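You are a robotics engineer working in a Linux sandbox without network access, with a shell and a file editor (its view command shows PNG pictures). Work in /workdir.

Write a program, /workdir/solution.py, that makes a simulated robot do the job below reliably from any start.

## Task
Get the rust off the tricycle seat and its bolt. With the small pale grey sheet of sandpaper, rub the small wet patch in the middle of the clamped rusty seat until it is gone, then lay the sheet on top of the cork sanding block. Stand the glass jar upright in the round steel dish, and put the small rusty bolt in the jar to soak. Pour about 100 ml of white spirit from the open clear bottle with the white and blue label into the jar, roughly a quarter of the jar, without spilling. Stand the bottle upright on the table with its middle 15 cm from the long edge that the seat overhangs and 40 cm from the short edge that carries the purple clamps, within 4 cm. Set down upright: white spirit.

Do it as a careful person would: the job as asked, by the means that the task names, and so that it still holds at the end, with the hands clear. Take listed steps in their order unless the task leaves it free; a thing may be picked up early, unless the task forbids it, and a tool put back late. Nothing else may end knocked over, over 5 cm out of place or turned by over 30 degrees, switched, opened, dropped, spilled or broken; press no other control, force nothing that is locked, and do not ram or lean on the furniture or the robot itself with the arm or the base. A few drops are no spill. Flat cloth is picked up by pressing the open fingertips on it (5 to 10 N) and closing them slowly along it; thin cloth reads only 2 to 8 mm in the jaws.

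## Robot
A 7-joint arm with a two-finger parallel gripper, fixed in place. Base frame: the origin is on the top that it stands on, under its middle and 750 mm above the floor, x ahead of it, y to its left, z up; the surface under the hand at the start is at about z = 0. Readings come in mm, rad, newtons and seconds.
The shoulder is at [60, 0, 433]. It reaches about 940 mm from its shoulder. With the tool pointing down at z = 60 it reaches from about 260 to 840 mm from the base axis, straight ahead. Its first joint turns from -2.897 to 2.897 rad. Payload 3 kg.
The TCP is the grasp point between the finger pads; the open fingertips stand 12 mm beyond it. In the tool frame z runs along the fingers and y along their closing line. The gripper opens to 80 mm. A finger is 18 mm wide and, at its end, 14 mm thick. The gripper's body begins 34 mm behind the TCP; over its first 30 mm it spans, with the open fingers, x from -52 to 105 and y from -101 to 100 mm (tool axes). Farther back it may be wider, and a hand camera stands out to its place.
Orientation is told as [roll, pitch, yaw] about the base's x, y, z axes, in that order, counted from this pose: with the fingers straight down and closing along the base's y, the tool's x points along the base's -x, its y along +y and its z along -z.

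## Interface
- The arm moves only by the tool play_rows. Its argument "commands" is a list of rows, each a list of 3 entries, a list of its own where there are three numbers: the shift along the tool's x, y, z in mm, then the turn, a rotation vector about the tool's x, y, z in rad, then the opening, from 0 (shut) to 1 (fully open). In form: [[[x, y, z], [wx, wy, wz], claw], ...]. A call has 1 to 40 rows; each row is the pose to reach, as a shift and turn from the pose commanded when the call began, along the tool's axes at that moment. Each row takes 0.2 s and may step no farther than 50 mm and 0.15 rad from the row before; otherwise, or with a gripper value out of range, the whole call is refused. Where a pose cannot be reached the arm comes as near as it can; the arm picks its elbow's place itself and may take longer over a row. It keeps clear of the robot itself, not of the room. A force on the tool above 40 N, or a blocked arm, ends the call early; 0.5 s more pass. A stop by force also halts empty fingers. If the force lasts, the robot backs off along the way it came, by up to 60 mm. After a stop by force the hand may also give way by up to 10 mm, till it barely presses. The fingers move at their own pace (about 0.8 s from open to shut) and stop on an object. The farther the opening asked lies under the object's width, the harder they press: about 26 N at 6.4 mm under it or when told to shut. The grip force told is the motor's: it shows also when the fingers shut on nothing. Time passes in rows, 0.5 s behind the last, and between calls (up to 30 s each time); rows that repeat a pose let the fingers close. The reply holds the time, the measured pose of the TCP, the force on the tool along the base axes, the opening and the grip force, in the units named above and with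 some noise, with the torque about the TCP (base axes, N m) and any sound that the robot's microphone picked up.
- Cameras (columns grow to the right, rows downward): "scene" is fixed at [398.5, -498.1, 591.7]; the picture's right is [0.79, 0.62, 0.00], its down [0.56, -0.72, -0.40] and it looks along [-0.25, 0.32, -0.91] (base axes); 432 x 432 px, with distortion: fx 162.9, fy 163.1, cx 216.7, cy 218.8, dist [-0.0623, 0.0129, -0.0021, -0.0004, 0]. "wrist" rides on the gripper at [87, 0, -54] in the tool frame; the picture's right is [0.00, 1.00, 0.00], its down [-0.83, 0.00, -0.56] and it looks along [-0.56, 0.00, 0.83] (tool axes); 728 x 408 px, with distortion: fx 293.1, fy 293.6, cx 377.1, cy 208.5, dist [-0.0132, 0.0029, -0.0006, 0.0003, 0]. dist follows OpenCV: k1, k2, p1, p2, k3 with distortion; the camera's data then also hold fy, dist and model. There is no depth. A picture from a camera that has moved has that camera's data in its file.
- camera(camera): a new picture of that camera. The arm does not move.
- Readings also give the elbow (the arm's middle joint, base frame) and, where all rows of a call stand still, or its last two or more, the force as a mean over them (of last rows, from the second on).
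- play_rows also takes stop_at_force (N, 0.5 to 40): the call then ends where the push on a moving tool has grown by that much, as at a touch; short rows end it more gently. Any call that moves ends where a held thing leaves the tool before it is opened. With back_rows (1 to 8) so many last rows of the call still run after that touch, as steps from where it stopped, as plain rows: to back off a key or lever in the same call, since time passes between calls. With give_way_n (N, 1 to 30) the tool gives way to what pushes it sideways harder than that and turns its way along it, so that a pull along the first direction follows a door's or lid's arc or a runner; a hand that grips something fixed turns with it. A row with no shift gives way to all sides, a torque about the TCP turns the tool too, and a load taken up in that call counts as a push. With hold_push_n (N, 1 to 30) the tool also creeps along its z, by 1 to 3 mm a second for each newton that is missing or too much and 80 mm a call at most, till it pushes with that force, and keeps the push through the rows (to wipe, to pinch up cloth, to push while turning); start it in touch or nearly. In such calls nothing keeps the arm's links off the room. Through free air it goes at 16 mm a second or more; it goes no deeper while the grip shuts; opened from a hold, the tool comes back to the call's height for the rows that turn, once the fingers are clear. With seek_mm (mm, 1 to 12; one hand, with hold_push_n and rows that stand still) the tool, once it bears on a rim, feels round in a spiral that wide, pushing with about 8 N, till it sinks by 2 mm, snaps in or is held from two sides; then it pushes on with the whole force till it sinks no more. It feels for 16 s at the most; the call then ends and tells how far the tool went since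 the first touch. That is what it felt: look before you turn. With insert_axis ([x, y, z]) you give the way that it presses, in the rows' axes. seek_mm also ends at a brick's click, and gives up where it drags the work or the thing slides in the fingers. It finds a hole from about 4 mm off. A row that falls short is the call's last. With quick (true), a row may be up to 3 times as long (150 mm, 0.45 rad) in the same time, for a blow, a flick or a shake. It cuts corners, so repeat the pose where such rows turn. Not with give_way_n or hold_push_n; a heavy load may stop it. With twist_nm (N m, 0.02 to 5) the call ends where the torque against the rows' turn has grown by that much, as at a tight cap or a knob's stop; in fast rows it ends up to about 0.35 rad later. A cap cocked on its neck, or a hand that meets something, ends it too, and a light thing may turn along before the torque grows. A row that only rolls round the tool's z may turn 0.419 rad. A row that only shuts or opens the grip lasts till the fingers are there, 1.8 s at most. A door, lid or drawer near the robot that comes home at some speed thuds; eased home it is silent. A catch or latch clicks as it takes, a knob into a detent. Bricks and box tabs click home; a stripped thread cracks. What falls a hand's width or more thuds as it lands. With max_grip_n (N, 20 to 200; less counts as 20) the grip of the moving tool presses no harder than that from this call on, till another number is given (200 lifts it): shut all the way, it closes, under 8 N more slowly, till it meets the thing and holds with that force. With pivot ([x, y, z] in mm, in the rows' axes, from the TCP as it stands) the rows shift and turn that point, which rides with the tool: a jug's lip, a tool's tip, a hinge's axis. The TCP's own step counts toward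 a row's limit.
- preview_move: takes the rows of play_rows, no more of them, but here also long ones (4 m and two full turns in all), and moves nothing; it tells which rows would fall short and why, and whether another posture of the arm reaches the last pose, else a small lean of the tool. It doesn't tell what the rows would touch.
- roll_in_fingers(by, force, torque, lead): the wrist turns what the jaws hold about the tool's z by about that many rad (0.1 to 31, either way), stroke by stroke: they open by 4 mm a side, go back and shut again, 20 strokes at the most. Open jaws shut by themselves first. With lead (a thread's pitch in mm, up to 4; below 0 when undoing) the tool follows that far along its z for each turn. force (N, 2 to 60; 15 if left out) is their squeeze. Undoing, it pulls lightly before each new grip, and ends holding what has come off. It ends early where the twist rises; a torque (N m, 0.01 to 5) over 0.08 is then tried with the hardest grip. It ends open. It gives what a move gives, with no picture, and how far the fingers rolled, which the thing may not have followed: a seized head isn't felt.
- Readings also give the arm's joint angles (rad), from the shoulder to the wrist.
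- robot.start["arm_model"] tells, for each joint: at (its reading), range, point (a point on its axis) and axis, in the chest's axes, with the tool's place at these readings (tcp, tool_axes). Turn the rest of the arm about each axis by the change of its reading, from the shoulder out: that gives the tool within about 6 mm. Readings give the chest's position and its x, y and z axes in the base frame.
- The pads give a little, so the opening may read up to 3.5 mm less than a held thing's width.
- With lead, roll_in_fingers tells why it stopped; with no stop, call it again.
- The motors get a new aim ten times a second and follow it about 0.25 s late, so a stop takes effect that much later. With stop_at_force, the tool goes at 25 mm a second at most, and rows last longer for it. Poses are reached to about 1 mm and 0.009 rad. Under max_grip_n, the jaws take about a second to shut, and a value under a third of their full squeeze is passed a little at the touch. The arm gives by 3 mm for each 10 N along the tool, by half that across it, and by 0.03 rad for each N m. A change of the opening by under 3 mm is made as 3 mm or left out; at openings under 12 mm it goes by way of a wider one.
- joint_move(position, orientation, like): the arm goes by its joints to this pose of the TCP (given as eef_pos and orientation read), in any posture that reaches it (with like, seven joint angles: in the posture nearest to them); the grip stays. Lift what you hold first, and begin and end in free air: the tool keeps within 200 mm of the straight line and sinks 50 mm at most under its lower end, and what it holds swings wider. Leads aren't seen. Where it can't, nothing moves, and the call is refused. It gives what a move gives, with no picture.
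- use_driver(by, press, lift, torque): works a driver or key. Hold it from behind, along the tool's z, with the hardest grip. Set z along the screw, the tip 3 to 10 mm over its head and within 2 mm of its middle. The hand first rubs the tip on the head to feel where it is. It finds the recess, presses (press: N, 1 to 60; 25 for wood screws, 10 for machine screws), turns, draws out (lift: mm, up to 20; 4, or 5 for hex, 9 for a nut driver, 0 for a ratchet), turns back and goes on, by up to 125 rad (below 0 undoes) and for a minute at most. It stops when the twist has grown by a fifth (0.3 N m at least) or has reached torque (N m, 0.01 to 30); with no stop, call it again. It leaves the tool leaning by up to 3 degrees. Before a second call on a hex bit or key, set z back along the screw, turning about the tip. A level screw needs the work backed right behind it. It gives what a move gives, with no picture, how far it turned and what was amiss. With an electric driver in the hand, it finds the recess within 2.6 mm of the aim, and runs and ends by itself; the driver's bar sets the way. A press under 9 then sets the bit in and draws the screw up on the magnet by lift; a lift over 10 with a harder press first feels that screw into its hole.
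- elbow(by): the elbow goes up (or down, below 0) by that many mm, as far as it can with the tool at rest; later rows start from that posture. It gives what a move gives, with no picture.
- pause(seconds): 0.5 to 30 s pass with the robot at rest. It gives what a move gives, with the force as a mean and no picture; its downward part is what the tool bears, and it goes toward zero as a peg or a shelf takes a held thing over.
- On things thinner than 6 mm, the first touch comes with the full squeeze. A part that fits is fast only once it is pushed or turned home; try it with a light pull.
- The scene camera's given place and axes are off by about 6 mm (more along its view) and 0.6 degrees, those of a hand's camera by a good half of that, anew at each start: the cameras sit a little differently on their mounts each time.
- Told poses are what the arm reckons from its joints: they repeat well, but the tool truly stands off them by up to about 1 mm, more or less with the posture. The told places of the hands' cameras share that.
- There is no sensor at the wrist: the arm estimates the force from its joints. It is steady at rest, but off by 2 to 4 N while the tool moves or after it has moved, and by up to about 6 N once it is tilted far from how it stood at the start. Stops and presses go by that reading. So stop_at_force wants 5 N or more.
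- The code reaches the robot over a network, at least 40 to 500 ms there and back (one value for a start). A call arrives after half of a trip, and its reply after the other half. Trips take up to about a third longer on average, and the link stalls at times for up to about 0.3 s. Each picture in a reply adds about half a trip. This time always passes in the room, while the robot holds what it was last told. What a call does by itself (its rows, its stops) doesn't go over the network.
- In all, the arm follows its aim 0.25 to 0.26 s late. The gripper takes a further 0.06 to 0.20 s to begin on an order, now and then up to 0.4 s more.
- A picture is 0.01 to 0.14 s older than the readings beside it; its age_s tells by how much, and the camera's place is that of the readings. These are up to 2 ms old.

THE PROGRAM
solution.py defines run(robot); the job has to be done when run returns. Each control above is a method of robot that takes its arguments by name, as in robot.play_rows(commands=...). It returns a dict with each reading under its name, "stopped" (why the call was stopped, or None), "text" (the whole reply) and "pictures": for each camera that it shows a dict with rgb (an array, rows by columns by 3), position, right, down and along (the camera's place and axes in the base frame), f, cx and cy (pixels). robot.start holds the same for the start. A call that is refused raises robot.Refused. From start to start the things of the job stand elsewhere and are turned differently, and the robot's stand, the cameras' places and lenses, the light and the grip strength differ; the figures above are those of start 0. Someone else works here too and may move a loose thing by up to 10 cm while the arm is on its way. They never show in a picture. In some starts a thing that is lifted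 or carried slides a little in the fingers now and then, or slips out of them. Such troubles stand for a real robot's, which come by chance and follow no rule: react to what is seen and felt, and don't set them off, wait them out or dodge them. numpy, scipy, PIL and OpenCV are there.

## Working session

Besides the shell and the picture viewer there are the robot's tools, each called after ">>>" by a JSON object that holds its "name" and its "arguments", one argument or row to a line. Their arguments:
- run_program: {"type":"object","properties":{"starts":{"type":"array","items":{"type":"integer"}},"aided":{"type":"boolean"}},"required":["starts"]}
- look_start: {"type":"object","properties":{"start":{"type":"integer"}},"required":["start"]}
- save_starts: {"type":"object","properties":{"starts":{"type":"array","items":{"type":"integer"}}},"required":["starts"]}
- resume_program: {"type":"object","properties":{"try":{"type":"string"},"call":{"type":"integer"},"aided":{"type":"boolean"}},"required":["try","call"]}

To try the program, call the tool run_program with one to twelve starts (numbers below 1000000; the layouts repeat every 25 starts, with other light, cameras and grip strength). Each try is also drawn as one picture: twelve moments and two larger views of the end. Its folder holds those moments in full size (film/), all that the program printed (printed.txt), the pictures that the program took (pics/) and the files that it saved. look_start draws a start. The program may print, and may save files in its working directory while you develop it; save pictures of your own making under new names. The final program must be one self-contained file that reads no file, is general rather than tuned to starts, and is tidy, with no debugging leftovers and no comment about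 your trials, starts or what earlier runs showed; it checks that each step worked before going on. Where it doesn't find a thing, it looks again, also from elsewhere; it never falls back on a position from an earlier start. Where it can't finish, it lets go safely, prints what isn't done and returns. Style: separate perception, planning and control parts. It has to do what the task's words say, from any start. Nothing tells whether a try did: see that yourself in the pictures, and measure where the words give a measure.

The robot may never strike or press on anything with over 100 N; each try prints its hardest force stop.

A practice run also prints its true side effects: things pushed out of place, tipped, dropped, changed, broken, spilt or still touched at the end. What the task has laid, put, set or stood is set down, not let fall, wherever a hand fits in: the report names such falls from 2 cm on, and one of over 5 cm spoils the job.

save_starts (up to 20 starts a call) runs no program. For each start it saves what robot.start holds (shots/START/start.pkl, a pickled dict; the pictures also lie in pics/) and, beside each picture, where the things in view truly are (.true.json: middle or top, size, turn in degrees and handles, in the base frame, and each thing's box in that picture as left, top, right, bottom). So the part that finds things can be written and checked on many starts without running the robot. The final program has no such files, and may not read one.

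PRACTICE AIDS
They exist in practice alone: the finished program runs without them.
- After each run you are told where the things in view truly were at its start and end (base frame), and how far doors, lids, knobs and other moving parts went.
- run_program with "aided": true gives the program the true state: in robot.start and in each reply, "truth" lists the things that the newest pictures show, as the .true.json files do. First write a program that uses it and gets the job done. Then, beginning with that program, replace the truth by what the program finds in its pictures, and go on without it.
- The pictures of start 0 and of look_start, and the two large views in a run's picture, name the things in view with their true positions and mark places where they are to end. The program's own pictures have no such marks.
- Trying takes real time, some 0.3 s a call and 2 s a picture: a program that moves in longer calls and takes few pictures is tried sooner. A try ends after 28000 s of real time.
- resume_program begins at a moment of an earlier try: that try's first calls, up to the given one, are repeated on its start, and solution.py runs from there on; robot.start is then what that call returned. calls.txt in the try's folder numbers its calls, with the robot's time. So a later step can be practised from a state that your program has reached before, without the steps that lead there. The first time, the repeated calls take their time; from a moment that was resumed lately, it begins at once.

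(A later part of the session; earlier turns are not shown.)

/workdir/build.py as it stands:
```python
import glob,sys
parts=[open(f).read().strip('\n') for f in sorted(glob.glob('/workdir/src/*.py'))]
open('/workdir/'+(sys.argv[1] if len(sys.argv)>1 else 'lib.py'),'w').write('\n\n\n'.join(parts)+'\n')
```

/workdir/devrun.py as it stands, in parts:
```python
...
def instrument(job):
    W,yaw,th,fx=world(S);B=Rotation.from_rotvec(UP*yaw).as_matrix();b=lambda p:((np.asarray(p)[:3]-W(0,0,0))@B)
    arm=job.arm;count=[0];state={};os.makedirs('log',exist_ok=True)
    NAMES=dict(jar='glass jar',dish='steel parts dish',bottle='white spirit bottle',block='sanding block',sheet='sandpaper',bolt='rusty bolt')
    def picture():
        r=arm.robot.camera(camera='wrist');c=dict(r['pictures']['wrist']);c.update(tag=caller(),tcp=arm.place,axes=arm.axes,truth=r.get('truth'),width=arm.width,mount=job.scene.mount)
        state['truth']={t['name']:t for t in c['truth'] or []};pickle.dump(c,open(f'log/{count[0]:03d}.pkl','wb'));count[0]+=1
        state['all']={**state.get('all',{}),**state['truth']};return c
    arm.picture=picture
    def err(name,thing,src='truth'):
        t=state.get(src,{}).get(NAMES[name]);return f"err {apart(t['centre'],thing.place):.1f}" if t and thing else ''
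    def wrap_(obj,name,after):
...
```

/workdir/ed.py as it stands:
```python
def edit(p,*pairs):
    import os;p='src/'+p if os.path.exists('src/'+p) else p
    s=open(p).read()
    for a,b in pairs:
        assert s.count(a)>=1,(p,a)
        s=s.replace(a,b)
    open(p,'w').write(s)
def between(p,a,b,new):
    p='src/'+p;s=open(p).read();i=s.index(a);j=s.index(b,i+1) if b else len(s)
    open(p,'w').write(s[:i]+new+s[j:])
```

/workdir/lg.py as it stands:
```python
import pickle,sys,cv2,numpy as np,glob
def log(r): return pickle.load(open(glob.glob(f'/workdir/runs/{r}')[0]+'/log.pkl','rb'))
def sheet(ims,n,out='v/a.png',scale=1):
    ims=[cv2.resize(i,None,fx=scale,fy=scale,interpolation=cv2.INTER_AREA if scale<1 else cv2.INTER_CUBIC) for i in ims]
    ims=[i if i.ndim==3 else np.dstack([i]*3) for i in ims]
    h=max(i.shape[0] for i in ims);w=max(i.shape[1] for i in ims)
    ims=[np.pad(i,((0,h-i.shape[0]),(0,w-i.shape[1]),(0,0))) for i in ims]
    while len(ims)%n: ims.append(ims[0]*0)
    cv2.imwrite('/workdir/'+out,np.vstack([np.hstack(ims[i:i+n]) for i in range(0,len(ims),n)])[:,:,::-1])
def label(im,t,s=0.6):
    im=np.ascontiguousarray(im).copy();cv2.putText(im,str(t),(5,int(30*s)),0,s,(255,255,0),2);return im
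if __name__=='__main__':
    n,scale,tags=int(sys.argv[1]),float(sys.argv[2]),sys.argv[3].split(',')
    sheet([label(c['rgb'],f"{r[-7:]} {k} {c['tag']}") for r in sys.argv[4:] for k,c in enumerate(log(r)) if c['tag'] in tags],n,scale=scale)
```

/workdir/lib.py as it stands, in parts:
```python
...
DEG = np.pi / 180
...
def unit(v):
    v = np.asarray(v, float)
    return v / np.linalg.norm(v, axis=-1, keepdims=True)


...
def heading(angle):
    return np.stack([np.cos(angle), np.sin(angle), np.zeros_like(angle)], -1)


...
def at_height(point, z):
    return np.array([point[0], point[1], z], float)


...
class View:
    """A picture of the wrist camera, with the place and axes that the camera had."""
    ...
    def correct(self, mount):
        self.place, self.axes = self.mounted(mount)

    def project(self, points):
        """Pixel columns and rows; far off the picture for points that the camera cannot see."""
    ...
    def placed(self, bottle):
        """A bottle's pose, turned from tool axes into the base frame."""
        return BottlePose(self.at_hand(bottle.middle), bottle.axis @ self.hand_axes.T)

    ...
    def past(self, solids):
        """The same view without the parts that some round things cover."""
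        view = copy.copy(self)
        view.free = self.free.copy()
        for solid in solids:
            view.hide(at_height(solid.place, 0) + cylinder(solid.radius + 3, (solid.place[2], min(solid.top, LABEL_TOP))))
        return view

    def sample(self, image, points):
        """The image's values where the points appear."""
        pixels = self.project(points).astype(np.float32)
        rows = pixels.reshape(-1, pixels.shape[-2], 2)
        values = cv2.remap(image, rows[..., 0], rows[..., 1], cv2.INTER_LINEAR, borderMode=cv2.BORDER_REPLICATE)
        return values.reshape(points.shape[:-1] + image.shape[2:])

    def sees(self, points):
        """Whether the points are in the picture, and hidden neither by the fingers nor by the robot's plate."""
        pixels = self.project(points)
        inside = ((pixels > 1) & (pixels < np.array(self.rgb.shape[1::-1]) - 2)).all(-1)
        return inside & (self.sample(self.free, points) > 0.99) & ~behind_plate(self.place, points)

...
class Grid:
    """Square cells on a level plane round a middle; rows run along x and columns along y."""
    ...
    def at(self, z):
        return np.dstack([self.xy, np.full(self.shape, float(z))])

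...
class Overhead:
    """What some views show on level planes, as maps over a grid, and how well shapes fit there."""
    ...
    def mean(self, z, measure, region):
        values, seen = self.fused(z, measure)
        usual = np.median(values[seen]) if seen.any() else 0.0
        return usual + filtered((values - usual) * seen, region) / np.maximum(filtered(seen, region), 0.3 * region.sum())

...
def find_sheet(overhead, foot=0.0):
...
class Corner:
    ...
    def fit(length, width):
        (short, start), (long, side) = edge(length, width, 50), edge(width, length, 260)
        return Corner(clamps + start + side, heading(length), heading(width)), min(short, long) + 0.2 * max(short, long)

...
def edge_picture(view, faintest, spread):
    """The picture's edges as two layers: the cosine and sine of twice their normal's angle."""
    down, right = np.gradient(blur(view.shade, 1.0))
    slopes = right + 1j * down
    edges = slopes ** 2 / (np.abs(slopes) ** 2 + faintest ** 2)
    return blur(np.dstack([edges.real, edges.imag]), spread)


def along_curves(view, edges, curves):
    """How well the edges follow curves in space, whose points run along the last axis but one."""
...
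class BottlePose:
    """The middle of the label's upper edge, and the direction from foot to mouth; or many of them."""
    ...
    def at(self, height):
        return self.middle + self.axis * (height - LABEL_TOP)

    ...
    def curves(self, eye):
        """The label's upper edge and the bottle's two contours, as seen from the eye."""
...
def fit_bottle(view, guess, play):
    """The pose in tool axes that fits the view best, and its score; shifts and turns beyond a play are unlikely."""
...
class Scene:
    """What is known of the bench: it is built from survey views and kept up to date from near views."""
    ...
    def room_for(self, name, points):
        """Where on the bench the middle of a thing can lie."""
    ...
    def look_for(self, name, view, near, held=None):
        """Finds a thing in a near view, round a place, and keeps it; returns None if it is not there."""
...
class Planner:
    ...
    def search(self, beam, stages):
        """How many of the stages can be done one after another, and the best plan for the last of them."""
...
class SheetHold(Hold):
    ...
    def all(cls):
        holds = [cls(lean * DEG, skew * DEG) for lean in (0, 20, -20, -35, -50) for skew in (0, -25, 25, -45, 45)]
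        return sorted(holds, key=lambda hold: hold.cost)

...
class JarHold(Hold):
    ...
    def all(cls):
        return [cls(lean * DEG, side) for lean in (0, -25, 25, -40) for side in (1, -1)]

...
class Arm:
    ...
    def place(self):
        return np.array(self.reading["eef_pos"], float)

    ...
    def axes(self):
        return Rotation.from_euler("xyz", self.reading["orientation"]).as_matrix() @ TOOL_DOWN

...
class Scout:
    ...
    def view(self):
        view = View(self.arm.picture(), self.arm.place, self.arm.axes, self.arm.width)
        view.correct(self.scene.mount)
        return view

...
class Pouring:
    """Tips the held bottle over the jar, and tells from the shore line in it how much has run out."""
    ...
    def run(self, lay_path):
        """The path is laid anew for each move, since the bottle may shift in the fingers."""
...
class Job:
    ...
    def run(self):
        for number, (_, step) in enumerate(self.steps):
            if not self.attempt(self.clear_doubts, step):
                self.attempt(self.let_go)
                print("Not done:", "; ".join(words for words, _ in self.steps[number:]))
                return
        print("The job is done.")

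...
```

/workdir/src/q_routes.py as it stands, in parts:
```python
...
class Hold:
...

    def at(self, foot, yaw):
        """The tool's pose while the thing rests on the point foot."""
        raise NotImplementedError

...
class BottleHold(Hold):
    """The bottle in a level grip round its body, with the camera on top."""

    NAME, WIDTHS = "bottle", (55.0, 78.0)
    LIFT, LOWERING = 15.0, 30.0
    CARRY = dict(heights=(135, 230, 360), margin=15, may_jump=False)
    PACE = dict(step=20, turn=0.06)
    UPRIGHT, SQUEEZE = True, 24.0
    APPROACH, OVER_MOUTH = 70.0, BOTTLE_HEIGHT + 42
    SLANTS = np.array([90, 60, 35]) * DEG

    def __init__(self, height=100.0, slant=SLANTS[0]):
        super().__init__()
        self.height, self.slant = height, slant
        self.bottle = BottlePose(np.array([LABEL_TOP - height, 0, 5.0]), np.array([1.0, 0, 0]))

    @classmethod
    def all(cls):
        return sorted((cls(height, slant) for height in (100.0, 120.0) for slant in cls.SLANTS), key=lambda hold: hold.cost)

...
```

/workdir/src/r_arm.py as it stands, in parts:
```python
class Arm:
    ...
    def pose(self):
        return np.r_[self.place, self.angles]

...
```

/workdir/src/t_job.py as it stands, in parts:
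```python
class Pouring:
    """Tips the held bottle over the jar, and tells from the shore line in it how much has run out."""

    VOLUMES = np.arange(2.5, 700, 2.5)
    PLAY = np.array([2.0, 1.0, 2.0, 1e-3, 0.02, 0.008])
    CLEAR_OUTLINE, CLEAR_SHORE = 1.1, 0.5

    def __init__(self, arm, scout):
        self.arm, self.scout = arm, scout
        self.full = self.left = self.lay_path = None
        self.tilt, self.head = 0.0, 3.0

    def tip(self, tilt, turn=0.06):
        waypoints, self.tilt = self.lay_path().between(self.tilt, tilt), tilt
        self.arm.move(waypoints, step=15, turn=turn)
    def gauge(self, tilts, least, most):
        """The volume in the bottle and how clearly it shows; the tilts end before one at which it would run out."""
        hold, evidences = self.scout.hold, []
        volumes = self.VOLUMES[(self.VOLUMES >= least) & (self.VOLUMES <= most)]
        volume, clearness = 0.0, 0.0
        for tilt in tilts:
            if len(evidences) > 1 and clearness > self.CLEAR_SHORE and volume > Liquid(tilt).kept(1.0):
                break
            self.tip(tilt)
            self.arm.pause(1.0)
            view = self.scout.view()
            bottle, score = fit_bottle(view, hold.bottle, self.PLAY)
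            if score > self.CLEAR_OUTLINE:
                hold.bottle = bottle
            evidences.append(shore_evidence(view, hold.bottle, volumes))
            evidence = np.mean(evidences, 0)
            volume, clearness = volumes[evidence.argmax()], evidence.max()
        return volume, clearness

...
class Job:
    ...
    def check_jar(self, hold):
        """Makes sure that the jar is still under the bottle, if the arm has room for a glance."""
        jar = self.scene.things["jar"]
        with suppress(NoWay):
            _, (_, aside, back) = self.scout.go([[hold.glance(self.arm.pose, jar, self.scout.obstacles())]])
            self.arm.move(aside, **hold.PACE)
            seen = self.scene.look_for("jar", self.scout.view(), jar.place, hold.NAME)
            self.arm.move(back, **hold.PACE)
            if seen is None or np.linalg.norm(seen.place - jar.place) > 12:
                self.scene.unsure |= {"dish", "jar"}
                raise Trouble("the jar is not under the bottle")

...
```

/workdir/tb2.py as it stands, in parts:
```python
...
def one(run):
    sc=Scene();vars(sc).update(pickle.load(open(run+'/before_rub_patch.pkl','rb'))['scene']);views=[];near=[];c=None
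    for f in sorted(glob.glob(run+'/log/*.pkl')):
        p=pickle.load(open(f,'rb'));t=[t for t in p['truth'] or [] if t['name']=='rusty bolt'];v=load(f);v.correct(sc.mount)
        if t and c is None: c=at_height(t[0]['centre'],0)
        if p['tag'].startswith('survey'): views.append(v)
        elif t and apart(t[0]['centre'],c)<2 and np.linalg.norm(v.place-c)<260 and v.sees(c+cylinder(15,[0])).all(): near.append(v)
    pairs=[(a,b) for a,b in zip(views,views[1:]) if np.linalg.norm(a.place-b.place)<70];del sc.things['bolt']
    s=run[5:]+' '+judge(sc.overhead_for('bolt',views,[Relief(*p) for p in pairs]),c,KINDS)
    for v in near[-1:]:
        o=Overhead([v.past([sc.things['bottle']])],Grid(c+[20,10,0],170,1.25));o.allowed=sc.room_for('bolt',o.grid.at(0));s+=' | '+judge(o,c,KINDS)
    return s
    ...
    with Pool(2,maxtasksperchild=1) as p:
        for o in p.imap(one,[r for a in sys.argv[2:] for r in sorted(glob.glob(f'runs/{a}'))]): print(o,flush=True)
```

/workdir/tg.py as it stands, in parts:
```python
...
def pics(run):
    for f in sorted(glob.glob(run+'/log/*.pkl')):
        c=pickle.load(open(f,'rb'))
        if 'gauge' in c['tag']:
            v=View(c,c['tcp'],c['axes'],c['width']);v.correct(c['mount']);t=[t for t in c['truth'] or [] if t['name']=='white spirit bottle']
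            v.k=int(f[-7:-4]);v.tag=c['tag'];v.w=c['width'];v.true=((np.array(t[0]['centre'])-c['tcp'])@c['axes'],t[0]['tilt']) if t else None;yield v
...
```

```bash
cd /workdir && export OMP_NUM_THREADS=1 OPENBLAS_NUM_THREADS=1; for r in 051_start157 052_start169; do grep -A12 "== lay_sheet" runs/$r/dev.txt | cut -c1-130; done; grep -B12 -A6 "== pour" runs/052_start166/dev.txt | cut -c1-200
```

```text
== lay_sheet True t 244.9
  plan approach way2  mark 0.98 lean -25 13s
#31 look jar [-667.5  -28.2    0. ] [0.88] err 1.1
  pick raised Trouble('the jar is not in the fingers') in stand_jar
#32 look jar [-619.1   -5.7    0. ] [0.71] err 2.2
  plan make_room way3  mark 0.80 lean -28 2s
  plan approach way2  mark 0.99 lean -25 14s
#33 look jar [-620.    -4.8    0. ] [0.9] err 1.7
held jar w 5.5 grip 25.0 t 318.0
#34 look dish [-310.4 -219.1    0. ] [0.98] err 1.6
  touch 0.6 w 5.5
#35 look jar [-297.9 -215.1   14. ] [0.13, 0.86] err 1.5
== stand_jar True t 336.8
== lay_sheet True t 246.8
  plan approach way3  mark 0.97 lean -25 12s
#31 look jar [-470.3 -274.8    0. ] [0.91, 0.13] err 0.9
  pick raised Trouble('the jar is not in the fingers') in stand_jar
  plan look_from way1 J mark 0.88 lean 14 1s
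  jump ok off 1 sink 0 len 38 dq 0.04
#32 look jar [-526.2 -268.1    0. ] [0.69, 0.3] err 2.4
  plan approach way3  mark 0.96 lean -25 16s
#33 look jar [-524.9 -268.1    0. ] [0.92] err 1.4
held jar w 5.6 grip 28.0 t 328.1
#34 look dish [-274.   -68.5    0. ] [0.99] err 1.2
  touch 0.7 w 5.6
#35 look jar [-272.8  -69.8   14. ] [0.36, 0.81] err 2.0
== soak_bolt True t 318.0
  plan approach way0 J mark 1.13 lean 90 15s
  jump ok off 15 sink 15 len 349 dq 0.04
#37 look bottle [-282.2  200.4    0. ] [0.84] err 1.4
held bottle w 70.6 grip 22.3 t 351.9
  plan check_jar way0  mark -0.27 lean 90 0s
#39 look jar [-454.8 -185.8   14. ] [0.16, 0.82] err 2.3
#43 gauge [127.5, 0.98] [21.5  0.   5. ] [0. 0.] w 70.6 tilt 88.0 true (array([6.1, 0. , 5.4]), 88)
#46 gauge [77.5, 1.02] [21.5  0.   5. ] [0. 0.] w 70.6 tilt 86.0 true (array([6.6, 0.4, 5.2]), 86)
  left 77.5 head 7.5
#49 gauge [32.5, 0.91] [21.5  0.   5. ] [0. 0.] w 70.3 tilt 86.4 true (array([7. , 0.2, 5.3]), 86)
  left 32.5 head 7.25
== pour True t 452.0
held bottle w 70.3 grip 21.0 t 452.0
  touch 15.4 w 69.7
#50 look bottle [-320.   122.1    0. ] [0.81] err 1.1
== stand_bottle True t 469.8
MB 576 cpu 200
```

```bash
cd /workdir && export OMP_NUM_THREADS=1 OPENBLAS_NUM_THREADS=1 && cat src/f_bottle.py; cat tg.py; grep -h "gauge" runs/05[12]*/dev.txt | cut -c1-140 | sed 's/  */ /g'
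```

```text
def edge_picture(view, faintest, spread):
    """The picture's edges as two layers: the cosine and sine of twice their normal's angle."""
    down, right = np.gradient(blur(view.shade, 1.0))
    slopes = right + 1j * down
    edges = slopes ** 2 / (np.abs(slopes) ** 2 + faintest ** 2)
    return blur(np.dstack([edges.real, edges.imag]), spread)


def along_curves(view, edges, curves):
    """How well the edges follow curves in space, whose points run along the last axis but one."""
    pixels = view.project(curves)
    steps = np.gradient(pixels @ [1, 1j], axis=-1)
    normals = -steps ** 2 / (np.abs(steps) ** 2 + 1e-9)
    values = view.sample(edges, curves) @ [1, 1j]
    inside = ((pixels > 0) & (pixels < np.array(edges.shape[1::-1]) - 1)).all(-1)
    return (values * normals.conj()).real * inside


def bottle_radius(heights):
    return np.interp(heights, *BOTTLE_PROFILE.T)


@dataclass
class BottlePose:
    """The middle of the label's upper edge, and the direction from foot to mouth; or many of them."""
    middle: np.ndarray
    axis: np.ndarray

    def at(self, height):
        return self.middle + self.axis * (height - LABEL_TOP)

    def wall(self, heights, radii, angles, toward):
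        """Points round the axis; the angles count from the side that faces in a direction."""
        axis = self.axis[..., None, :]
        first = unit(toward - axis * (toward * axis).sum(-1, keepdims=True))
        rays = first * np.cos(angles)[..., None] + np.cross(axis, first) * np.sin(angles)[..., None]
        return self.middle[..., None, :] + axis * (heights - LABEL_TOP)[..., None] + rays * radii[..., None]

    def curves(self, eye):
        """The label's upper edge and the bottle's two contours, as seen from the eye."""
        toward = (eye - self.middle)[..., None, :]
        eye_height = (toward * self.axis[..., None, :]).sum(-1)
        eye_radius = np.sqrt((toward ** 2).sum(-1) - eye_height ** 2)
        heights = np.linspace(40, 190, 90)
        radii = bottle_radius(heights)
        grazing = (radii - np.gradient(radii, heights) * (heights - LABEL_TOP - eye_height)) / eye_radius
        angles = np.arccos(grazing.clip(-1, 1))
        radii[heights < LABEL_TOP] = LABEL_RADIUS
        return np.stack([self.wall(np.full(90, LABEL_TOP), np.full(90, LABEL_RADIUS), around(90), toward),
                         self.wall(heights, radii, angles, toward), self.wall(heights, radii, -angles, toward)], -3)


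def fit_bottle(view, guess, play):
    """The pose in tool axes that fits the view best, and its score; shifts and turns beyond a play are unlikely."""
    random = np.random.default_rng(0)
    pictures = {spread: edge_picture(view, 0.02, spread) for spread in (6.0, 3.0, 1.5, 1.0)}

    def varied(changes):
        return BottlePose(guess.middle + changes[..., :3], unit(guess.axis + np.cross(changes[..., 3:], guess.axis)))

    def scores(changes, edges):
        fits = along_curves(view, edges, view.placed(varied(changes)).curves(view.place)).mean(-1)
        return fits @ [2, 1, 1] - 0.04 * np.log1p((changes / play) ** 2).sum(-1)

    def evolve(best):
        for spread, share in ((6.0, 0.0), (6.0, 0.5), (6.0, 0.3), (3.0, 0.2), (3.0, 0.12), (1.5, 0.08), (1.0, 0.04)):
            parents = best[random.integers(len(best), size=(3, 400))]
            children = parents[0] + 0.6 * (parents[1] - parents[2]) + random.normal(size=(400, 6)) * play * share
            tried = np.vstack([best, children])
            marks = scores(tried, pictures[spread])
            best = tried[np.argsort(-marks)[:20]]
        return varied(best[0]), marks.max()

    starts = [random.normal(size=(1200, 6)) * play * [wide, 1, wide, 1, wide, 1] for wide in (1, 2.5, 4, 6)]
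    return max(map(evolve, starts), key=lambda fit: fit[1])


class Liquid:
    """The liquid in a bottle that is tilted from upright; its level counts up from the middle of the foot."""

    HEIGHTS = np.arange(BOTTLE_FLOOR + 0.5, BOTTLE_HEIGHT)

    def __init__(self, tilt):
        self.cos, self.sin = np.cos(tilt), max(np.sin(tilt), 1e-3)
        self.radii = bottle_radius(self.HEIGHTS) - BOTTLE_WALL

    def shore_angles(self, level):
        return np.arccos(((self.HEIGHTS * self.cos - level) / self.sin / self.radii).clip(-1, 1))

    def volume(self, level):
        angles = self.shore_angles(level)
        return (self.radii ** 2 * (angles - np.sin(2 * angles) / 2)).sum() / 1000

    def level(self, volume):
        return brentq(lambda level: self.volume(level) - volume, -300, 300)

    def kept(self, head):
        """What stays in the bottle while the liquid stands that high over the lip."""
        return self.volume(BOTTLE_HEIGHT * self.cos - self.radii[-1] * self.sin + head)


def tilt_keeping(volume, head):
    """The tilt at which the bottle keeps that volume."""
    return brentq(lambda tilt: Liquid(tilt).kept(head) - max(volume, 3.0), 20 * DEG, 120 * DEG)


def shore_evidence(view, bottle, volumes):
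    """For each volume, how well its shore line shows on the wall of the tilted bottle."""
    bottle = view.placed(bottle)
    liquid = Liquid(np.arccos(bottle.axis[2]))
    angles = np.array([liquid.shore_angles(liquid.level(volume)) for volume in volumes])
    edges = edge_picture(view, 0.01, 1.2)
    evidence = 0.0
    for side in (1, -1):
        shores = bottle.wall(liquid.HEIGHTS, liquid.radii, side * angles, -UP)
        lengths = np.linalg.norm(np.gradient(view.project(shores), axis=1), axis=2).clip(0, 8)
        evidence += (along_curves(view, edges, shores) * lengths * (angles > 0) * (angles < np.pi)).sum(1)
    return evidence / view.focal[0]
"""tg.py runglobs : per-picture bottle fits and volumes"""
import sys,pickle,glob,time
from lib import *
np.set_printoptions(precision=1,suppress=True,linewidth=200)
def pics(run):
    for f in sorted(glob.glob(run+'/log/*.pkl')):
        c=pickle.load(open(f,'rb'))
        if 'gauge' in c['tag']:
            v=View(c,c['tcp'],c['axes'],c['width']);v.correct(c['mount']);t=[t for t in c['truth'] or [] if t['name']=='white spirit bottle']
            v.k=int(f[-7:-4]);v.tag=c['tag'];v.w=c['width'];v.true=((np.array(t[0]['centre'])-c['tcp'])@c['axes'],t[0]['tilt']) if t else None;yield v
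PLAY=np.array([2,1,2,1e-3,0.02,0.008])
if __name__=='__main__':
  V=np.arange(2.5,450,2.5)
  for g in sys.argv[1:]:
    for run in sorted(glob.glob('runs/'+g)):
        print(run);b0=BottlePose(np.array([41,0,8.]),np.array([1.,0,0]));F=[]
        for v in pics(run):
            b,s=fit_bottle(v,b0,PLAY);e=shore_evidence(v,b,V);k=e.argmax();rest=e[np.abs(V-V[k])>25].max();F.append(b);b0=b
            print(v.k,f"s{s:.2f}",b.at(121.5)-(v.true or [0])[0],b.axis[1:]/DEG,f"tilt {np.arccos(v.placed(b).axis[2])/DEG:.1f}",(v.true or [0,0])[1],f"V {V[k]} {e[k]:.2f} {rest:.2f}")
        pickle.dump(F,open(run+'/fits.pkl','wb'))
#45 gauge [140.0, 1.19] [19.6 0.7 9. ] [ 0.4 -1.7] w 71.4 tilt 88.0 true (array([21.1, -0. , 7.8]), 88)
#48 gauge [92.5, 1.3] [20. 0.8 8.7] [ 0.5 -1.7] w 71.0 tilt 85.3 true (array([20.8, 0.5, 7.2]), 85)
#51 gauge [42.5, 1.2] [19.9 0.7 8.5] [ 0.3 -1.7] w 71.0 tilt 85.6 true (array([21. , 0.2, 7. ]), 86)
#58 gauge [135.0, 1.12] [20.8 0.6 4. ] [-0.6 -1.8] w 71.1 tilt 88.0 true (array([21.7, -0.4, 4.1]), 88)
#61 gauge [70.0, 1.22] [21.2 0.6 4.5] [-0.6 -2.1] w 70.8 tilt 85.5 true (array([21.6, 0. , 3.5]), 85)
#64 gauge [42.5, 1.18] [20.8 0.2 4.2] [-0.5 -2. ] w 70.8 tilt 86.0 true (array([21.1, 0. , 3.7]), 86)
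#67 gauge [32.5, 1.1] [21. 0.6 4.1] [-0.6 -2. ] w 70.8 tilt 86.2 true (array([21.8, -0. , 4.1]), 86)
#43 gauge [140.0, 1.02] [20.3 0.1 8.7] [-0.6 -1. ] w 69.4 tilt 88.0 true (array([21.6, -0. , 9. ]), 88)
#46 gauge [92.5, 1.23] [20.1 0.2 8.9] [-0.5 -1.1] w 69.4 tilt 85.3 true (array([20.8, -0. , 9.6]), 85)
#49 gauge [45.0, 1.07] [20.1 0.3 8.8] [-0.6 -1.2] w 69.4 tilt 85.6 true (array([21.3, 0.2, 9.3]), 85)
#43 gauge [137.5, 1.16] [17.5 -0.2 8.8] [-0.3 -2.1] w 70.8 tilt 88.0 true (array([20.1, 0.1, 6.6]), 88)
#46 gauge [80.0, 1.23] [17.8 0. 8.7] [-0.3 -2.1] w 70.8 tilt 85.4 true (array([21.1, -0.3, 5.9]), 85)
#49 gauge [42.5, 1.2] [17.9 -0.2 8.5] [-0.3 -2. ] w 70.5 tilt 85.8 true (array([21. , 0.3, 6.1]), 86)
#44 gauge [142.5, 0.92] [19. 0.1 7.7] [-0.7 -1.1] w 69.8 tilt 88.0 true (array([22.1, 0.7, 7.1]), 87)
#47 gauge [87.5, 0.92] [18.9 0.2 7.8] [-0.8 -1.3] w 69.8 tilt 85.1 true (array([21.7, 1. , 6.8]), 85)
#50 gauge [52.5, 0.84] [18.8 0.3 7.7] [-0.9 -0.8] w 69.5 tilt 85.5 true (array([22.3, 0.5, 7.2]), 85)
#53 gauge [40.0, 0.82] [18.8 0.3 7.8] [-0.9 -1. ] w 69.3 tilt 85.7 true (array([22.1, 0.5, 7.1]), 86)
#43 gauge [127.5, 0.98] [21.5 0. 5. ] [0. 0.] w 70.6 tilt 88.0 true (array([6.1, 0. , 5.4]), 88)
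#46 gauge [77.5, 1.02] [21.5 0. 5. ] [0. 0.] w 70.6 tilt 86.0 true (array([6.6, 0.4, 5.2]), 86)
#49 gauge [32.5, 0.91] [21.5 0. 5. ] [0. 0.] w 70.3 tilt 86.4 true (array([7. , 0.2, 5.3]), 86)
#43 gauge [140.0, 1.16] [19.6 0.3 6.5] [ 0. -1.2] w 69.3 tilt 88.0 true (array([21.5, 0.4, 7.2]), 88)
#46 gauge [87.5, 1.15] [19.6 0.3 6.5] [-0. -0.9] w 69.3 tilt 85.3 true (array([21.9, -0.1, 6.4]), 85)
#49 gauge [50.0, 0.99] [19.7 0.4 7. ] [ 0. -1.] w 69.3 tilt 85.6 true (array([21.5, 0.2, 6.9]), 86)
#52 gauge [37.5, 1.03] [19.6 0.4 6.8] [ 0. -1.] w 69.3 tilt 85.9 true (array([21.7, 0.1, 6.8]), 85)
#43 gauge [140.0, 1.18] [19.7 0.4 13.2] [ 0.4 -0.2] w 69.9 tilt 88.0 true (array([21.4, -0.5, 11. ]), 88)
#46 gauge [85.0, 1.17] [19.2 0.3 13. ] [0.2 0. ] w 69.7 tilt 85.3 true (array([21.5, -0.1, 10.8]), 85)
#49 gauge [45.0, 1.01] [19.3 0.3 13.1] [ 0.4 -0.1] w 69.5 tilt 85.6 true (array([20.3, -0.7, 10.7]), 86)
#45 gauge [130.0, 0.81] [17.5 -0.4 11.3] [-0.1 -1.5] w 69.4 tilt 88.0 true (array([17.1, 0.2, 11.6]), 88)
#48 gauge [77.5, 1.05] [17.6 -0.5 11.6] [-0.2 -1.7] w 69.4 tilt 85.8 true (array([17.5, 0.2, 11.6]), 86)
#51 gauge [35.0, 0.81] [17.3 -0.2 11.9] [-0.3 -1.8] w 69.4 tilt 86.3 true (array([16.8, 0.1, 11.2]), 86)
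#43 gauge [132.5, 1.04] [20.5 -0.4 8.7] [ 0.2 -1.1] w 70.7 tilt 88.0 true (array([21. , 0.4, 7.8]), 88)
#46 gauge [77.5, 1.16] [20.6 -0.5 8.7] [ 0. -1.3] w 70.5 tilt 85.7 true (array([20.6, 0.4, 7.6]), 86)
#49 gauge [37.5, 1.05] [20.7 -0.4 8.7] [ 0.2 -1.1] w 70.5 tilt 86.1 true (array([20.8, 0.5, 7.4]), 86)
```

```bash
cd /workdir && export OMP_NUM_THREADS=1 OPENBLAS_NUM_THREADS=1 && cat > t11.py <<'E'
from tg import *
from lg import sheet,label
ims=[]
def draw(v,b,col,im):
    for c in v.project(v.placed(b).curves(v.place)):
        for p in c[::2]: cv2.circle(im,tuple(int(x) for x in p),1,col,-1)
for v in list(pics('runs/052_start166'))[::3]+list(pics('runs/052_start169'))[:1]:
    b0=BottlePose(np.array([41,0,5.]),np.array([1.,0,0]));b,s=fit_bottle(v,b0,Pouring.PLAY)
    bt=BottlePose(v.true[0]+[19.5,0,0],np.array([1.,0,0]));b2,s2=fit_bottle(v,bt,Pouring.PLAY)
    print(v.k,round(s,2),b.at(121.5),round(s2,2),b2.at(121.5),b2.axis[1:]/DEG,v.true)
    im=v.rgb.astype(np.uint8).copy();draw(v,b,(255,0,0),im);draw(v,b2,(0,255,0),im);ims.append(label(im,v.k))
sheet(ims,2,scale=0.9)
E
python t11.py
```

```text
40 0.78 [22.8  0.6 10.5] 1.16 [3.  0.  9.2] [0.4 0.4] (array([ 6.4, -0.1,  5.3]), 76)
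43 0.93 [22.  -0.8 13.2] 1.18 [4.5 0.2 7.4] [-0.3  1. ] (array([6.1, 0. , 5.4]), 88)
46 0.87 [21.9  0.5  8.9] 1.17 [3.6 0.3 7.2] [0.  0.2] (array([6.6, 0.4, 5.2]), 86)
49 0.84 [21.8 -0.3  9.7] 1.21 [ 4.1 -0.1  7.3] [0.  0.3] (array([7. , 0.2, 5.3]), 86)
42 2.03 [17.9 -0.2 11.5] 2.17 [17.8 -0.1 11.5] [-0.1 -1.6] (array([17.3, -0.6, 11.8]), 76)
```

View /workdir/v/a.png

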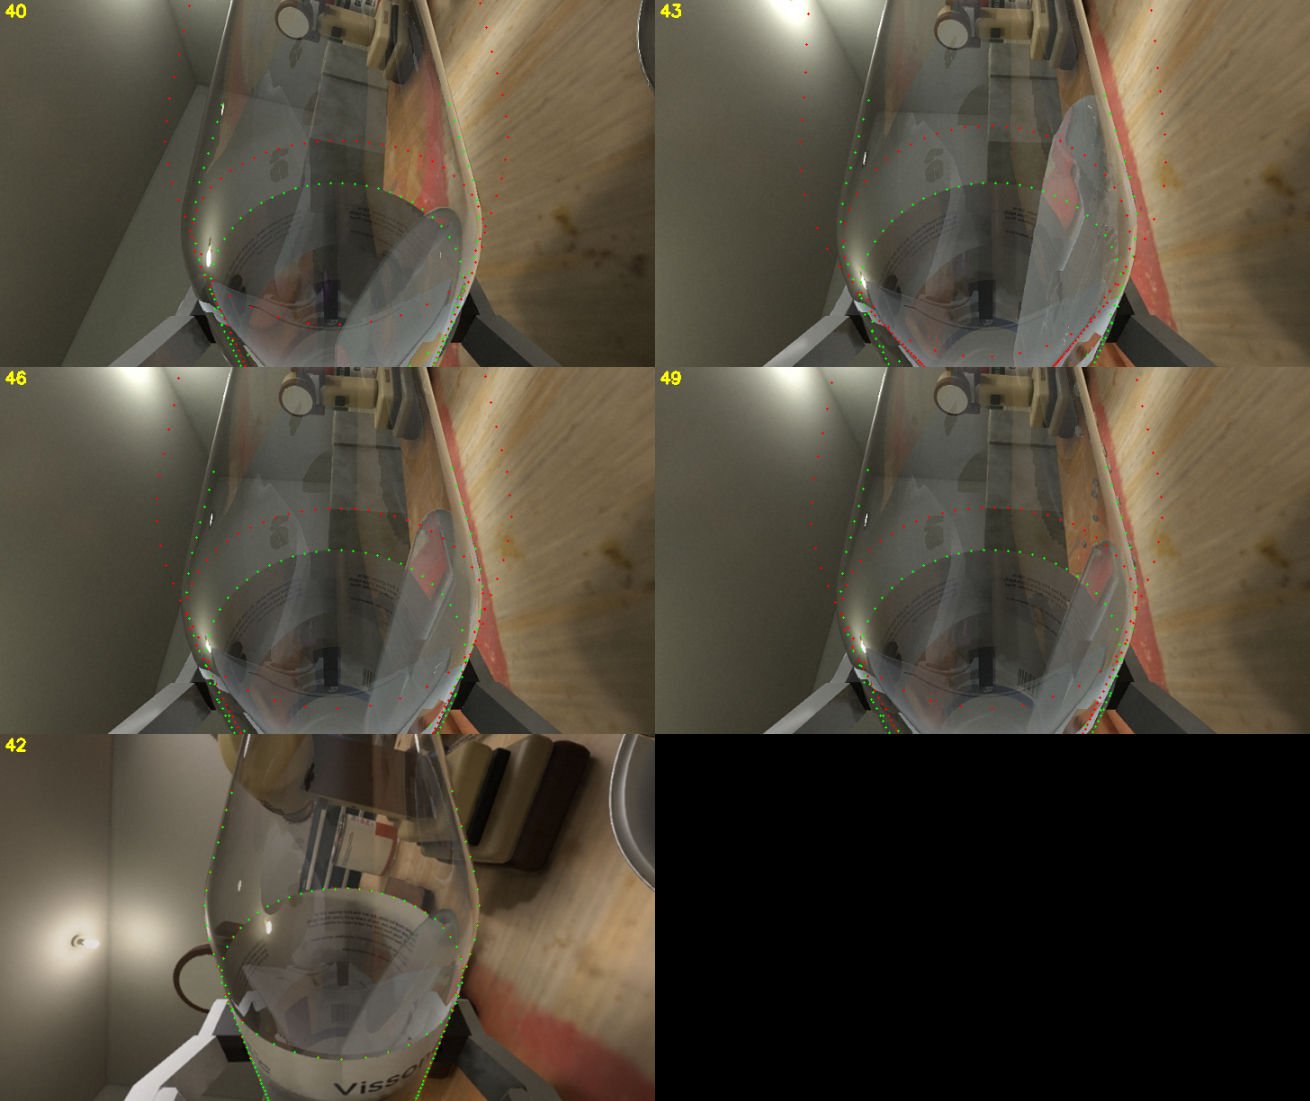

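```bash
cd /workdir && export OMP_NUM_THREADS=1 OPENBLAS_NUM_THREADS=1 && cat > t12.py <<'E'
from tg import *
import lib
from multiprocessing import Pool
def fit2(view, guess, play, floor=0.6):
    random = np.random.default_rng(0)
    pictures = {spread: edge_picture(view, 0.02, spread) for spread in (6.0, 3.0, 1.5, 1.0)}
    def varied(changes):
        return BottlePose(guess.middle + changes[..., :3], unit(guess.axis + np.cross(changes[..., 3:], guess.axis)))
    def scores(changes, edges):
        cur=view.placed(varied(changes)).curves(view.place)
        f = along_curves(view, edges, cur)
        fits=f.mean(-1)/np.maximum((f!=0).mean(-1),floor)
        return fits @ [2, 1, 1] - 0.04 * np.log1p((changes / play) ** 2).sum(-1)
    def evolve(best):
        for spread, share in ((6.0, 0.0), (6.0, 0.5), (6.0, 0.3), (3.0, 0.2), (3.0, 0.12), (1.5, 0.08), (1.0, 0.04)):
            parents = best[random.integers(len(best), size=(3, 400))]
            children = parents[0] + 0.6 * (parents[1] - parents[2]) + random.normal(size=(400, 6)) * play * share
            tried = np.vstack([best, children])
            marks = scores(tried, pictures[spread])
            best = tried[np.argsort(-marks)[:20]]
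        return varied(best[0]), marks.max()
    starts = [random.normal(size=(1200, 6)) * play * [wide, 1, wide, 1, wide, 1] - np.r_[guess.axis*slide,0,0,0] for slide,wide in ((0,1),(0,2.5),(0,5),(8,2),(16,2),(24,2))]
    return sorted(map(evolve, starts), key=lambda fit: -fit[1])
def one(run):
    out=[]
    for v in list(pics(run))[::4]:
        if v.true is None: continue
        s=''
        for floor in (1.0,0.6):
            b0=BottlePose(np.array([41,0,5.]),np.array([1.,0,0]));t=time.time();F=fit2(v,b0,Pouring.PLAY,floor);b,sc=F[0]
            e=lambda b:b.at(121.5)-v.true[0]
            false=max([x[1] for x in F if np.linalg.norm(e(x[0]))>6]+[0])
            s+=f" | {sc:.2f} {false:.2f} {e(b)[[0,2]]}"
        out.append(f"{run[5:]} {v.k} x{v.true[0][0]:.0f}{s}")
    return '\n'.join(out)
if __name__=='__main__':
    with Pool(2) as p:
        for o in p.imap(one,[r for a in sys.argv[1:] for r in sorted(glob.glob(f'runs/{a}'))]):
            if o: print(o,flush=True)
E
time python t12.py '052*' '046*' '044*'
```

```text
052_start166 40 x6 | 1.03 0.77 [-3.4  4. ] | 1.53 1.06 [-3.5  3.9]
052_start166 44 x6 | 1.05 0.84 [-1.6  1.3] | 1.59 1.12 [-2.4  1.5]
052_start166 48 x6 | 1.10 0.88 [-3.   2.7] | 1.61 1.13 [-2.3  1.5]
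052_start167 40 x22 | 2.28 1.10 [-2.2 -1. ] | 2.52 1.40 [-2.2 -1. ]
052_start167 44 x22 | 2.16 0.00 [-2.5  0.2] | 2.41 1.42 [-2.6  0. ]
052_start167 48 x22 | 2.13 0.00 [-1.9 -1. ] | 2.39 0.00 [-1.9 -1. ]
052_start167 52 x22 | 2.27 1.12 [-2.1 -0.2] | 2.52 1.40 [-2.  -0.2]
052_start168 40 x20 | 2.23 0.00 [-1.1  2.2] | 2.55 0.00 [-1.1  2.1]
052_start168 44 x21 | 1.99 0.00 [-2.   3.2] | 2.30 0.00 [-2.   3.1]
052_start168 48 x21 | 1.96 0.92 [-1.7  2.9] | 2.25 1.18 [-1.5  2.7]
052_start169 42 x17 | 2.03 0.00 [ 0.7 -0.3] | 2.36 0.00 [ 0.7 -0.5]
052_start169 46 x17 | 1.98 0.00 [0.5 0.8] | 2.30 0.00 [0.6 0.7]
052_start169 50 x17 | 2.01 0.00 [-0.   0.1] | 2.32 0.00 [0.1 0. ]
052_start170 40 x20 | 1.93 1.19 [0.3 1.2] | 2.41 1.61 [0.3 1. ]
052_start170 44 x21 | 2.01 1.05 [-0.1  0.8] | 2.47 1.47 [-0.1  0.7]
052_start170 48 x22 | 1.95 1.09 [-0.5  1.2] | 2.41 1.51 [-0.4  1.1]
046_start131 40 x11 | 1.41 0.68 [-1.6 -0.3] | 2.01 0.96 [-1.7 -0.2]
046_start131 44 x11 | 1.13 0.81 [-1.8 -0.4] | 1.65 1.12 [-1.9 -0.3]
046_start131 48 x11 | 1.19 0.81 [-1.7 -0.2] | 1.75 1.12 [-1.4  0. ]
046_start133 53 x23 | 1.82 0.00 [-0.   1.4] | 2.34 0.00 [0.  1.2]
046_start133 57 x22 | 1.73 0.00 [-0.1  1.8] | 2.28 0.00 [-0.1  1.8]
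046_start133 61 x22 | 1.77 0.00 [0. 2.] | 2.33 0.00 [0.1 1.8]
046_start133 65 x23 | 1.82 0.00 [-0.7  1.6] | 2.38 0.00 [-0.6  1.6]
046_start134 40 x21 | 2.16 1.33 [-2.  -0.6] | 2.45 1.66 [-2.  -0.5]
046_start134 44 x21 | 2.05 0.00 [-2.2 -0.3] | 2.36 0.00 [-2.2 -0.3]
046_start134 48 x22 | 2.14 1.20 [-2.4 -0.4] | 2.46 0.00 [-2.3 -0.4]
046_start151 40 x21 | 1.59 0.74 [-0.8  2.8] | 2.12 0.00 [-0.8  2.7]
046_start151 44 x21 | 1.47 0.00 [-0.8  2.9] | 2.02 0.00 [-0.8  2.9]
046_start151 48 x21 | 1.63 0.00 [-0.6  2.4] | 2.21 0.00 [-0.7  2.4]
046_start151 52 x21 | 1.59 0.00 [-0.8  2.5] | 2.15 0.00 [-0.6  2.4]
044_start128 41 x22 | 1.75 0.00 [-1.  -0.2] | 2.24 0.00 [-1.1 -0.3]
044_start128 45 x22 | 1.72 0.00 [-1.3  0.7] | 2.23 0.00 [-1.2  0.5]
044_start128 49 x21 | 1.79 0.00 [-0.4  0.2] | 2.30 0.00 [-0.4  0.1]
044_start129 40 x21 | 1.84 0.00 [0.2 0.9] | 2.38 0.00 [0.2 0.9]
044_start129 44 x22 | 1.36 0.00 [-0.1  1.6] | 1.93 0.00 [-0.4  1.7]
044_start129 48 x22 | 1.64 0.70 [-0.6  1. ] | 2.16 1.10 [-0.6  1. ]
044_start130 40 x22 | 1.56 0.79 [-1.1  1.5] | 2.17 1.18 [-1.5  1.4]
044_start130 44 x21 | 1.52 0.00 [-1.5  1.3] | 2.10 0.00 [-1.6  1.3]
044_start130 48 x22 | 1.67 0.73 [-2.   1.4] | 2.26 1.12 [-2.   1.3]
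044_start130 52 x22 | 1.77 0.78 [-1.9  1.1] | 2.39 1.15 [-2.   1.2]
real	1m4.942s
user	1m56.151s
sys	0m7.269s
```

```bash
cd /workdir && export OMP_NUM_THREADS=1 OPENBLAS_NUM_THREADS=1 && python - <<'E'
from ed import *
edit('f_bottle.py',
('''        fits = along_curves(view, edges, view.placed(varied(changes)).curves(view.place)).mean(-1)
        return fits @ [2, 1, 1] - 0.04 * np.log1p((changes / play) ** 2).sum(-1)
''','''        fits = along_curves(view, edges, view.placed(varied(changes)).curves(view.place))
        fits = fits.mean(-1) / np.maximum((fits != 0).mean(-1), 0.6)
        return fits @ [2, 1, 1] - 0.04 * np.log1p((changes / play) ** 2).sum(-1)
'''),
('''    starts = [random.normal(size=(1200, 6)) * play * [wide, 1, wide, 1, wide, 1] for wide in (1, 2.5, 4, 6)]
''','''    starts = [random.normal(size=(1200, 6)) * play * np.tile([wide, 1], 3) - np.r_[slide * guess.axis, 0, 0, 0]
              for slide, wide in ((0, 1), (0, 2.5), (0, 5), (8, 2), (16, 2), (24, 2))]
'''))
edit('q_routes.py',
('''    SLANTS = np.array([90, 60, 35]) * DEG
''','''    SLANTS = np.array([90, 60, 35]) * DEG
    PLAY, CLEAR_OUTLINE = np.array([2.0, 1.0, 2.0, 1e-3, 0.02, 0.008]), 1.3
'''),
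('''    def at(self, foot, yaw):
        angles = pose(np.zeros(3), yaw, np.pi / 2 + np.arcsin''','''    def refit(self, view):
        """Notes how the bottle sits in the fingers, since it may slide."""
        bottle, score = fit_bottle(view, self.bottle, self.PLAY)
        if score > self.CLEAR_OUTLINE:
            self.bottle = bottle

    def at(self, foot, yaw):
        angles = pose(np.zeros(3), yaw, np.pi / 2 + np.arcsin'''))
edit('t_job.py',
('''    PLAY = np.array([2.0, 1.0, 2.0, 1e-3, 0.02, 0.008])
    CLEAR_OUTLINE, CLEAR_SHORE = 1.1, 0.5
''','''    CLEAR_SHORE = 0.5
'''),
('''            bottle, score = fit_bottle(view, hold.bottle, self.PLAY)
            if score > self.CLEAR_OUTLINE:
                hold.bottle = bottle
''','''            hold.refit(view)
'''),
('''            seen = self.scene.look_for("jar", self.scout.view(), jar.place, hold.NAME)
''','''            view = self.scout.view()
            hold.refit(view)
            seen = self.scene.look_for("jar", view, jar.place, hold.NAME)
'''))
E
python build.py; cat mv.py; python mv.py 2>&1 | tail -30 | cut -c1-160
```

```text
"""mv.py runglobs: things that changed place between pictures while the hand was not near"""
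import sys,pickle,glob,numpy as np
for g in sys.argv[1:]:
  for run in sorted(glob.glob('runs/'+g)):
    last={};out=[]
    for f in sorted(glob.glob(run+'/log/*.pkl')):
        c=pickle.load(open(f,'rb'));k=int(f[-7:-4])
        for t in c['truth'] or []:
            if 'centre' not in t or 'battery' in t['name']: continue
            p=np.array(t['centre'],float);n=t['name']
            if n in last and 4<np.linalg.norm(p-last[n][0]) and abs(p[2]-last[n][0][2])<2 and np.linalg.norm(p-c['tcp'])>60: out.append(f"{n} {np.linalg.norm(p-last[n][0]):.0f}mm #{last[n][1]}-{k} {c['tag'][:22]}")
            last[n]=(p,k)
    print(run[5:],out)
```

```bash
cd /workdir && export OMP_NUM_THREADS=1 OPENBLAS_NUM_THREADS=1 && python mv.py '04[1-46]*' '05[12]*' | python -c "
import sys,re
for l in sys.stdin:
    n,o=l.split(' ',1);o=[x for x in eval(o) if int(re.search(r'(\d+)mm',x).group(1))>15 and 'stand_bottle' not in x and 'epilogue' not in x]
    if o: print(n,o[:3])
" | cut -c1-230
```

```text
041_start15 ['cordless drill 49mm #34-35 soak_bolt/see/locate/f', 'cordless drill wire brush 39mm #34-35 soak_bolt/see/locate/f', 'cordless drill reversing slider 56mm #32-37 soak_bolt/see/locate/f']
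042_start100 ['rusty bolt 281mm #31-32 stand_jar/make_room/se']
042_start112 ['white spirit bottle 55mm #38-39 clear_doubts/locate/fi']
042_start115 ['glass jar 86mm #33-34 clear_doubts/locate/fi']
044_start126 ['wing nut 136mm #72-72 clear_doubts/locate/pl']
051_start157 ['glass jar 55mm #31-32 clear_doubts/locate/fi']
052_start169 ['glass jar 54mm #31-32 clear_doubts/locate/fi']
```

```bash
cd /workdir && export OMP_NUM_THREADS=1 OPENBLAS_NUM_THREADS=1 && cat bolts.py | head -20; cat > t13.py <<'E'
"""sheet finder study: true vs best false in near views"""
import sys,pickle,glob,lib
from lib import *
from multiprocessing import Pool
def load(p):
    v=View(p,p['tcp'],p['axes'],p['width']);v.correct(p['mount']);return v
def patch(v,s,z):
    g=np.stack(np.meshgrid(np.arange(-35,36.),np.arange(-60,61.),indexing='ij'),-1)
    P=at_height(s.place,z)+g[...,1:]*heading(np.array(s.yaw))+g[...,:1]*heading(np.array(s.yaw+np.pi/2))
    return v.sample(v.rgb,P).astype(np.uint8)
def one(run):
    try: st=pickle.load(open(run+'/before_rub_patch.pkl','rb'))['scene']
    except Exception: return []
    sc=Scene();vars(sc).update(st);out=[];n=0
    for f in sorted(glob.glob(run+'/log/*.pkl')):
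        p=pickle.load(open(f,'rb'))
        if 'survey' in p['tag'] or 'gauge' in p['tag'] or 'tour' in p['tag'] or 'stand_bottle' in p['tag'] or 'check_jar' in p['tag'] or 'line_up' in p['tag'] or p['width']<12: continue
        v=load(p);ax=v.axes[:,2]
        if ax[2]>-0.4: continue
        c=v.place-ax*v.place[2]/ax[2];t=[t for t in p['truth'] or [] if t['name']=='sandpaper']
        o=Overhead([v.past([sc.things['bottle']])],Grid(c,170,1.25));g=o.grid.at(0);room=sc.room_for('sheet',g)
        d=np.linalg.norm(o.grid.xy-t[0]['centre'][:2],axis=2) if t else np.full(o.grid.shape,999.)
        if t and t[0]['centre'][2]<15 and v.sees(np.array([t[0]['corners']])).all() and d.min()<2:
            o.allowed=d<10;s,sc_=find_sheet(o);out.append((1,run[5:]+f[-8:-4],sc_,patch(v,s,0),f,s))
        if n<4 or '162' in run:
            o.allowed=room&(d>60);s,sc_=find_sheet(o);out.append((0,run[5:]+f[-8:-4],sc_,patch(v,s,0),f,s));n+=1
    return out
if __name__=='__main__':
    with Pool(2) as p: R=sum(p.map(one,[r for a in sys.argv[1:] for r in sorted(glob.glob(f'runs/{a}'))]),[])
    pickle.dump(R,open('v/sheets.pkl','wb'))
    from lg import sheet,label
    T=sorted([r for r in R if r[0]],key=lambda r:r[2]);F=sorted([r for r in R if not r[0]],key=lambda r:-r[2])
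    print(len(T),len(F),np.round([r[2] for r in T],2),np.round([r[2] for r in F[:30]],2))
    sheet([label(r[3],f"{r[2]:.2f} {r[1][-8:]}",0.4) for r in T[:24]+F[:32]],8,scale=1.3)
E
time python t13.py '044*' '046*' '05[12]*'
```

```text
"""collect all logged views that show the bolt -> v/bolts.pkl"""
import pickle,glob
from lib import *
def collect():
    out=[]
    for run in sorted(glob.glob('runs/0[3-9]*'))+sorted(glob.glob('runs/[1-9]*')):
        for f in sorted(glob.glob(run+'/log/*.pkl')):
            c=pickle.load(open(f,'rb'));t=[t for t in c['truth'] or [] if t['name']=='rusty bolt']
            if t and np.linalg.norm(np.array(t[0]['centre'])-c['position'])<330 and 'survey_along' not in c['tag']:
                v=View(c,c['tcp'],c['axes'],c['width']);v.correct(c['mount']);p=v.project(np.array([t[0]['centre']],float))[0]
                if 25<p[0]<700 and 25<p[1]<380: out.append((f,t[0],p))
    return out
def load(f):
    c=pickle.load(open(f,'rb'));v=View(c,c['tcp'],c['axes'],c['width']);v.correct(c['mount']);v.tag=c['tag'];return v
if __name__=='__main__':
    from lg import sheet,label
    ims=[];B=collect();pickle.dump(B,open('v/bolts.pkl','wb'))
    for f,t,p in B:
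        v=load(f);im=cv2.getRectSubPix(v.rgb,(80,80),tuple(p));im=cv2.resize(im,(200,200),interpolation=cv2.INTER_CUBIC).clip(0,255).astype(np.uint8)
        ims.append(label(im,f[5:8]+'_'+f.split('start')[1].replace('/log','')[:-4],0.45))
32 84 [0.28 0.28 0.31 0.35 0.37 0.42 0.64 0.71 0.72 0.75 0.76 0.76 0.77 0.77
 0.78 0.79 0.79 0.8  0.82 0.83 0.84 0.84 0.84 0.84 0.87 0.87 0.88 0.88
 0.89 0.9  0.91 0.91] [0.84 0.78 0.78 0.75 0.68 0.66 0.66 0.65 0.64 0.63 0.63 0.63 0.62 0.6
 0.6  0.59 0.59 0.58 0.58 0.58 0.58 0.58 0.57 0.57 0.57 0.56 0.55 0.55
 0.54 0.54]
real	2m41.737s
user	5m13.534s
sys	0m0.720s
```

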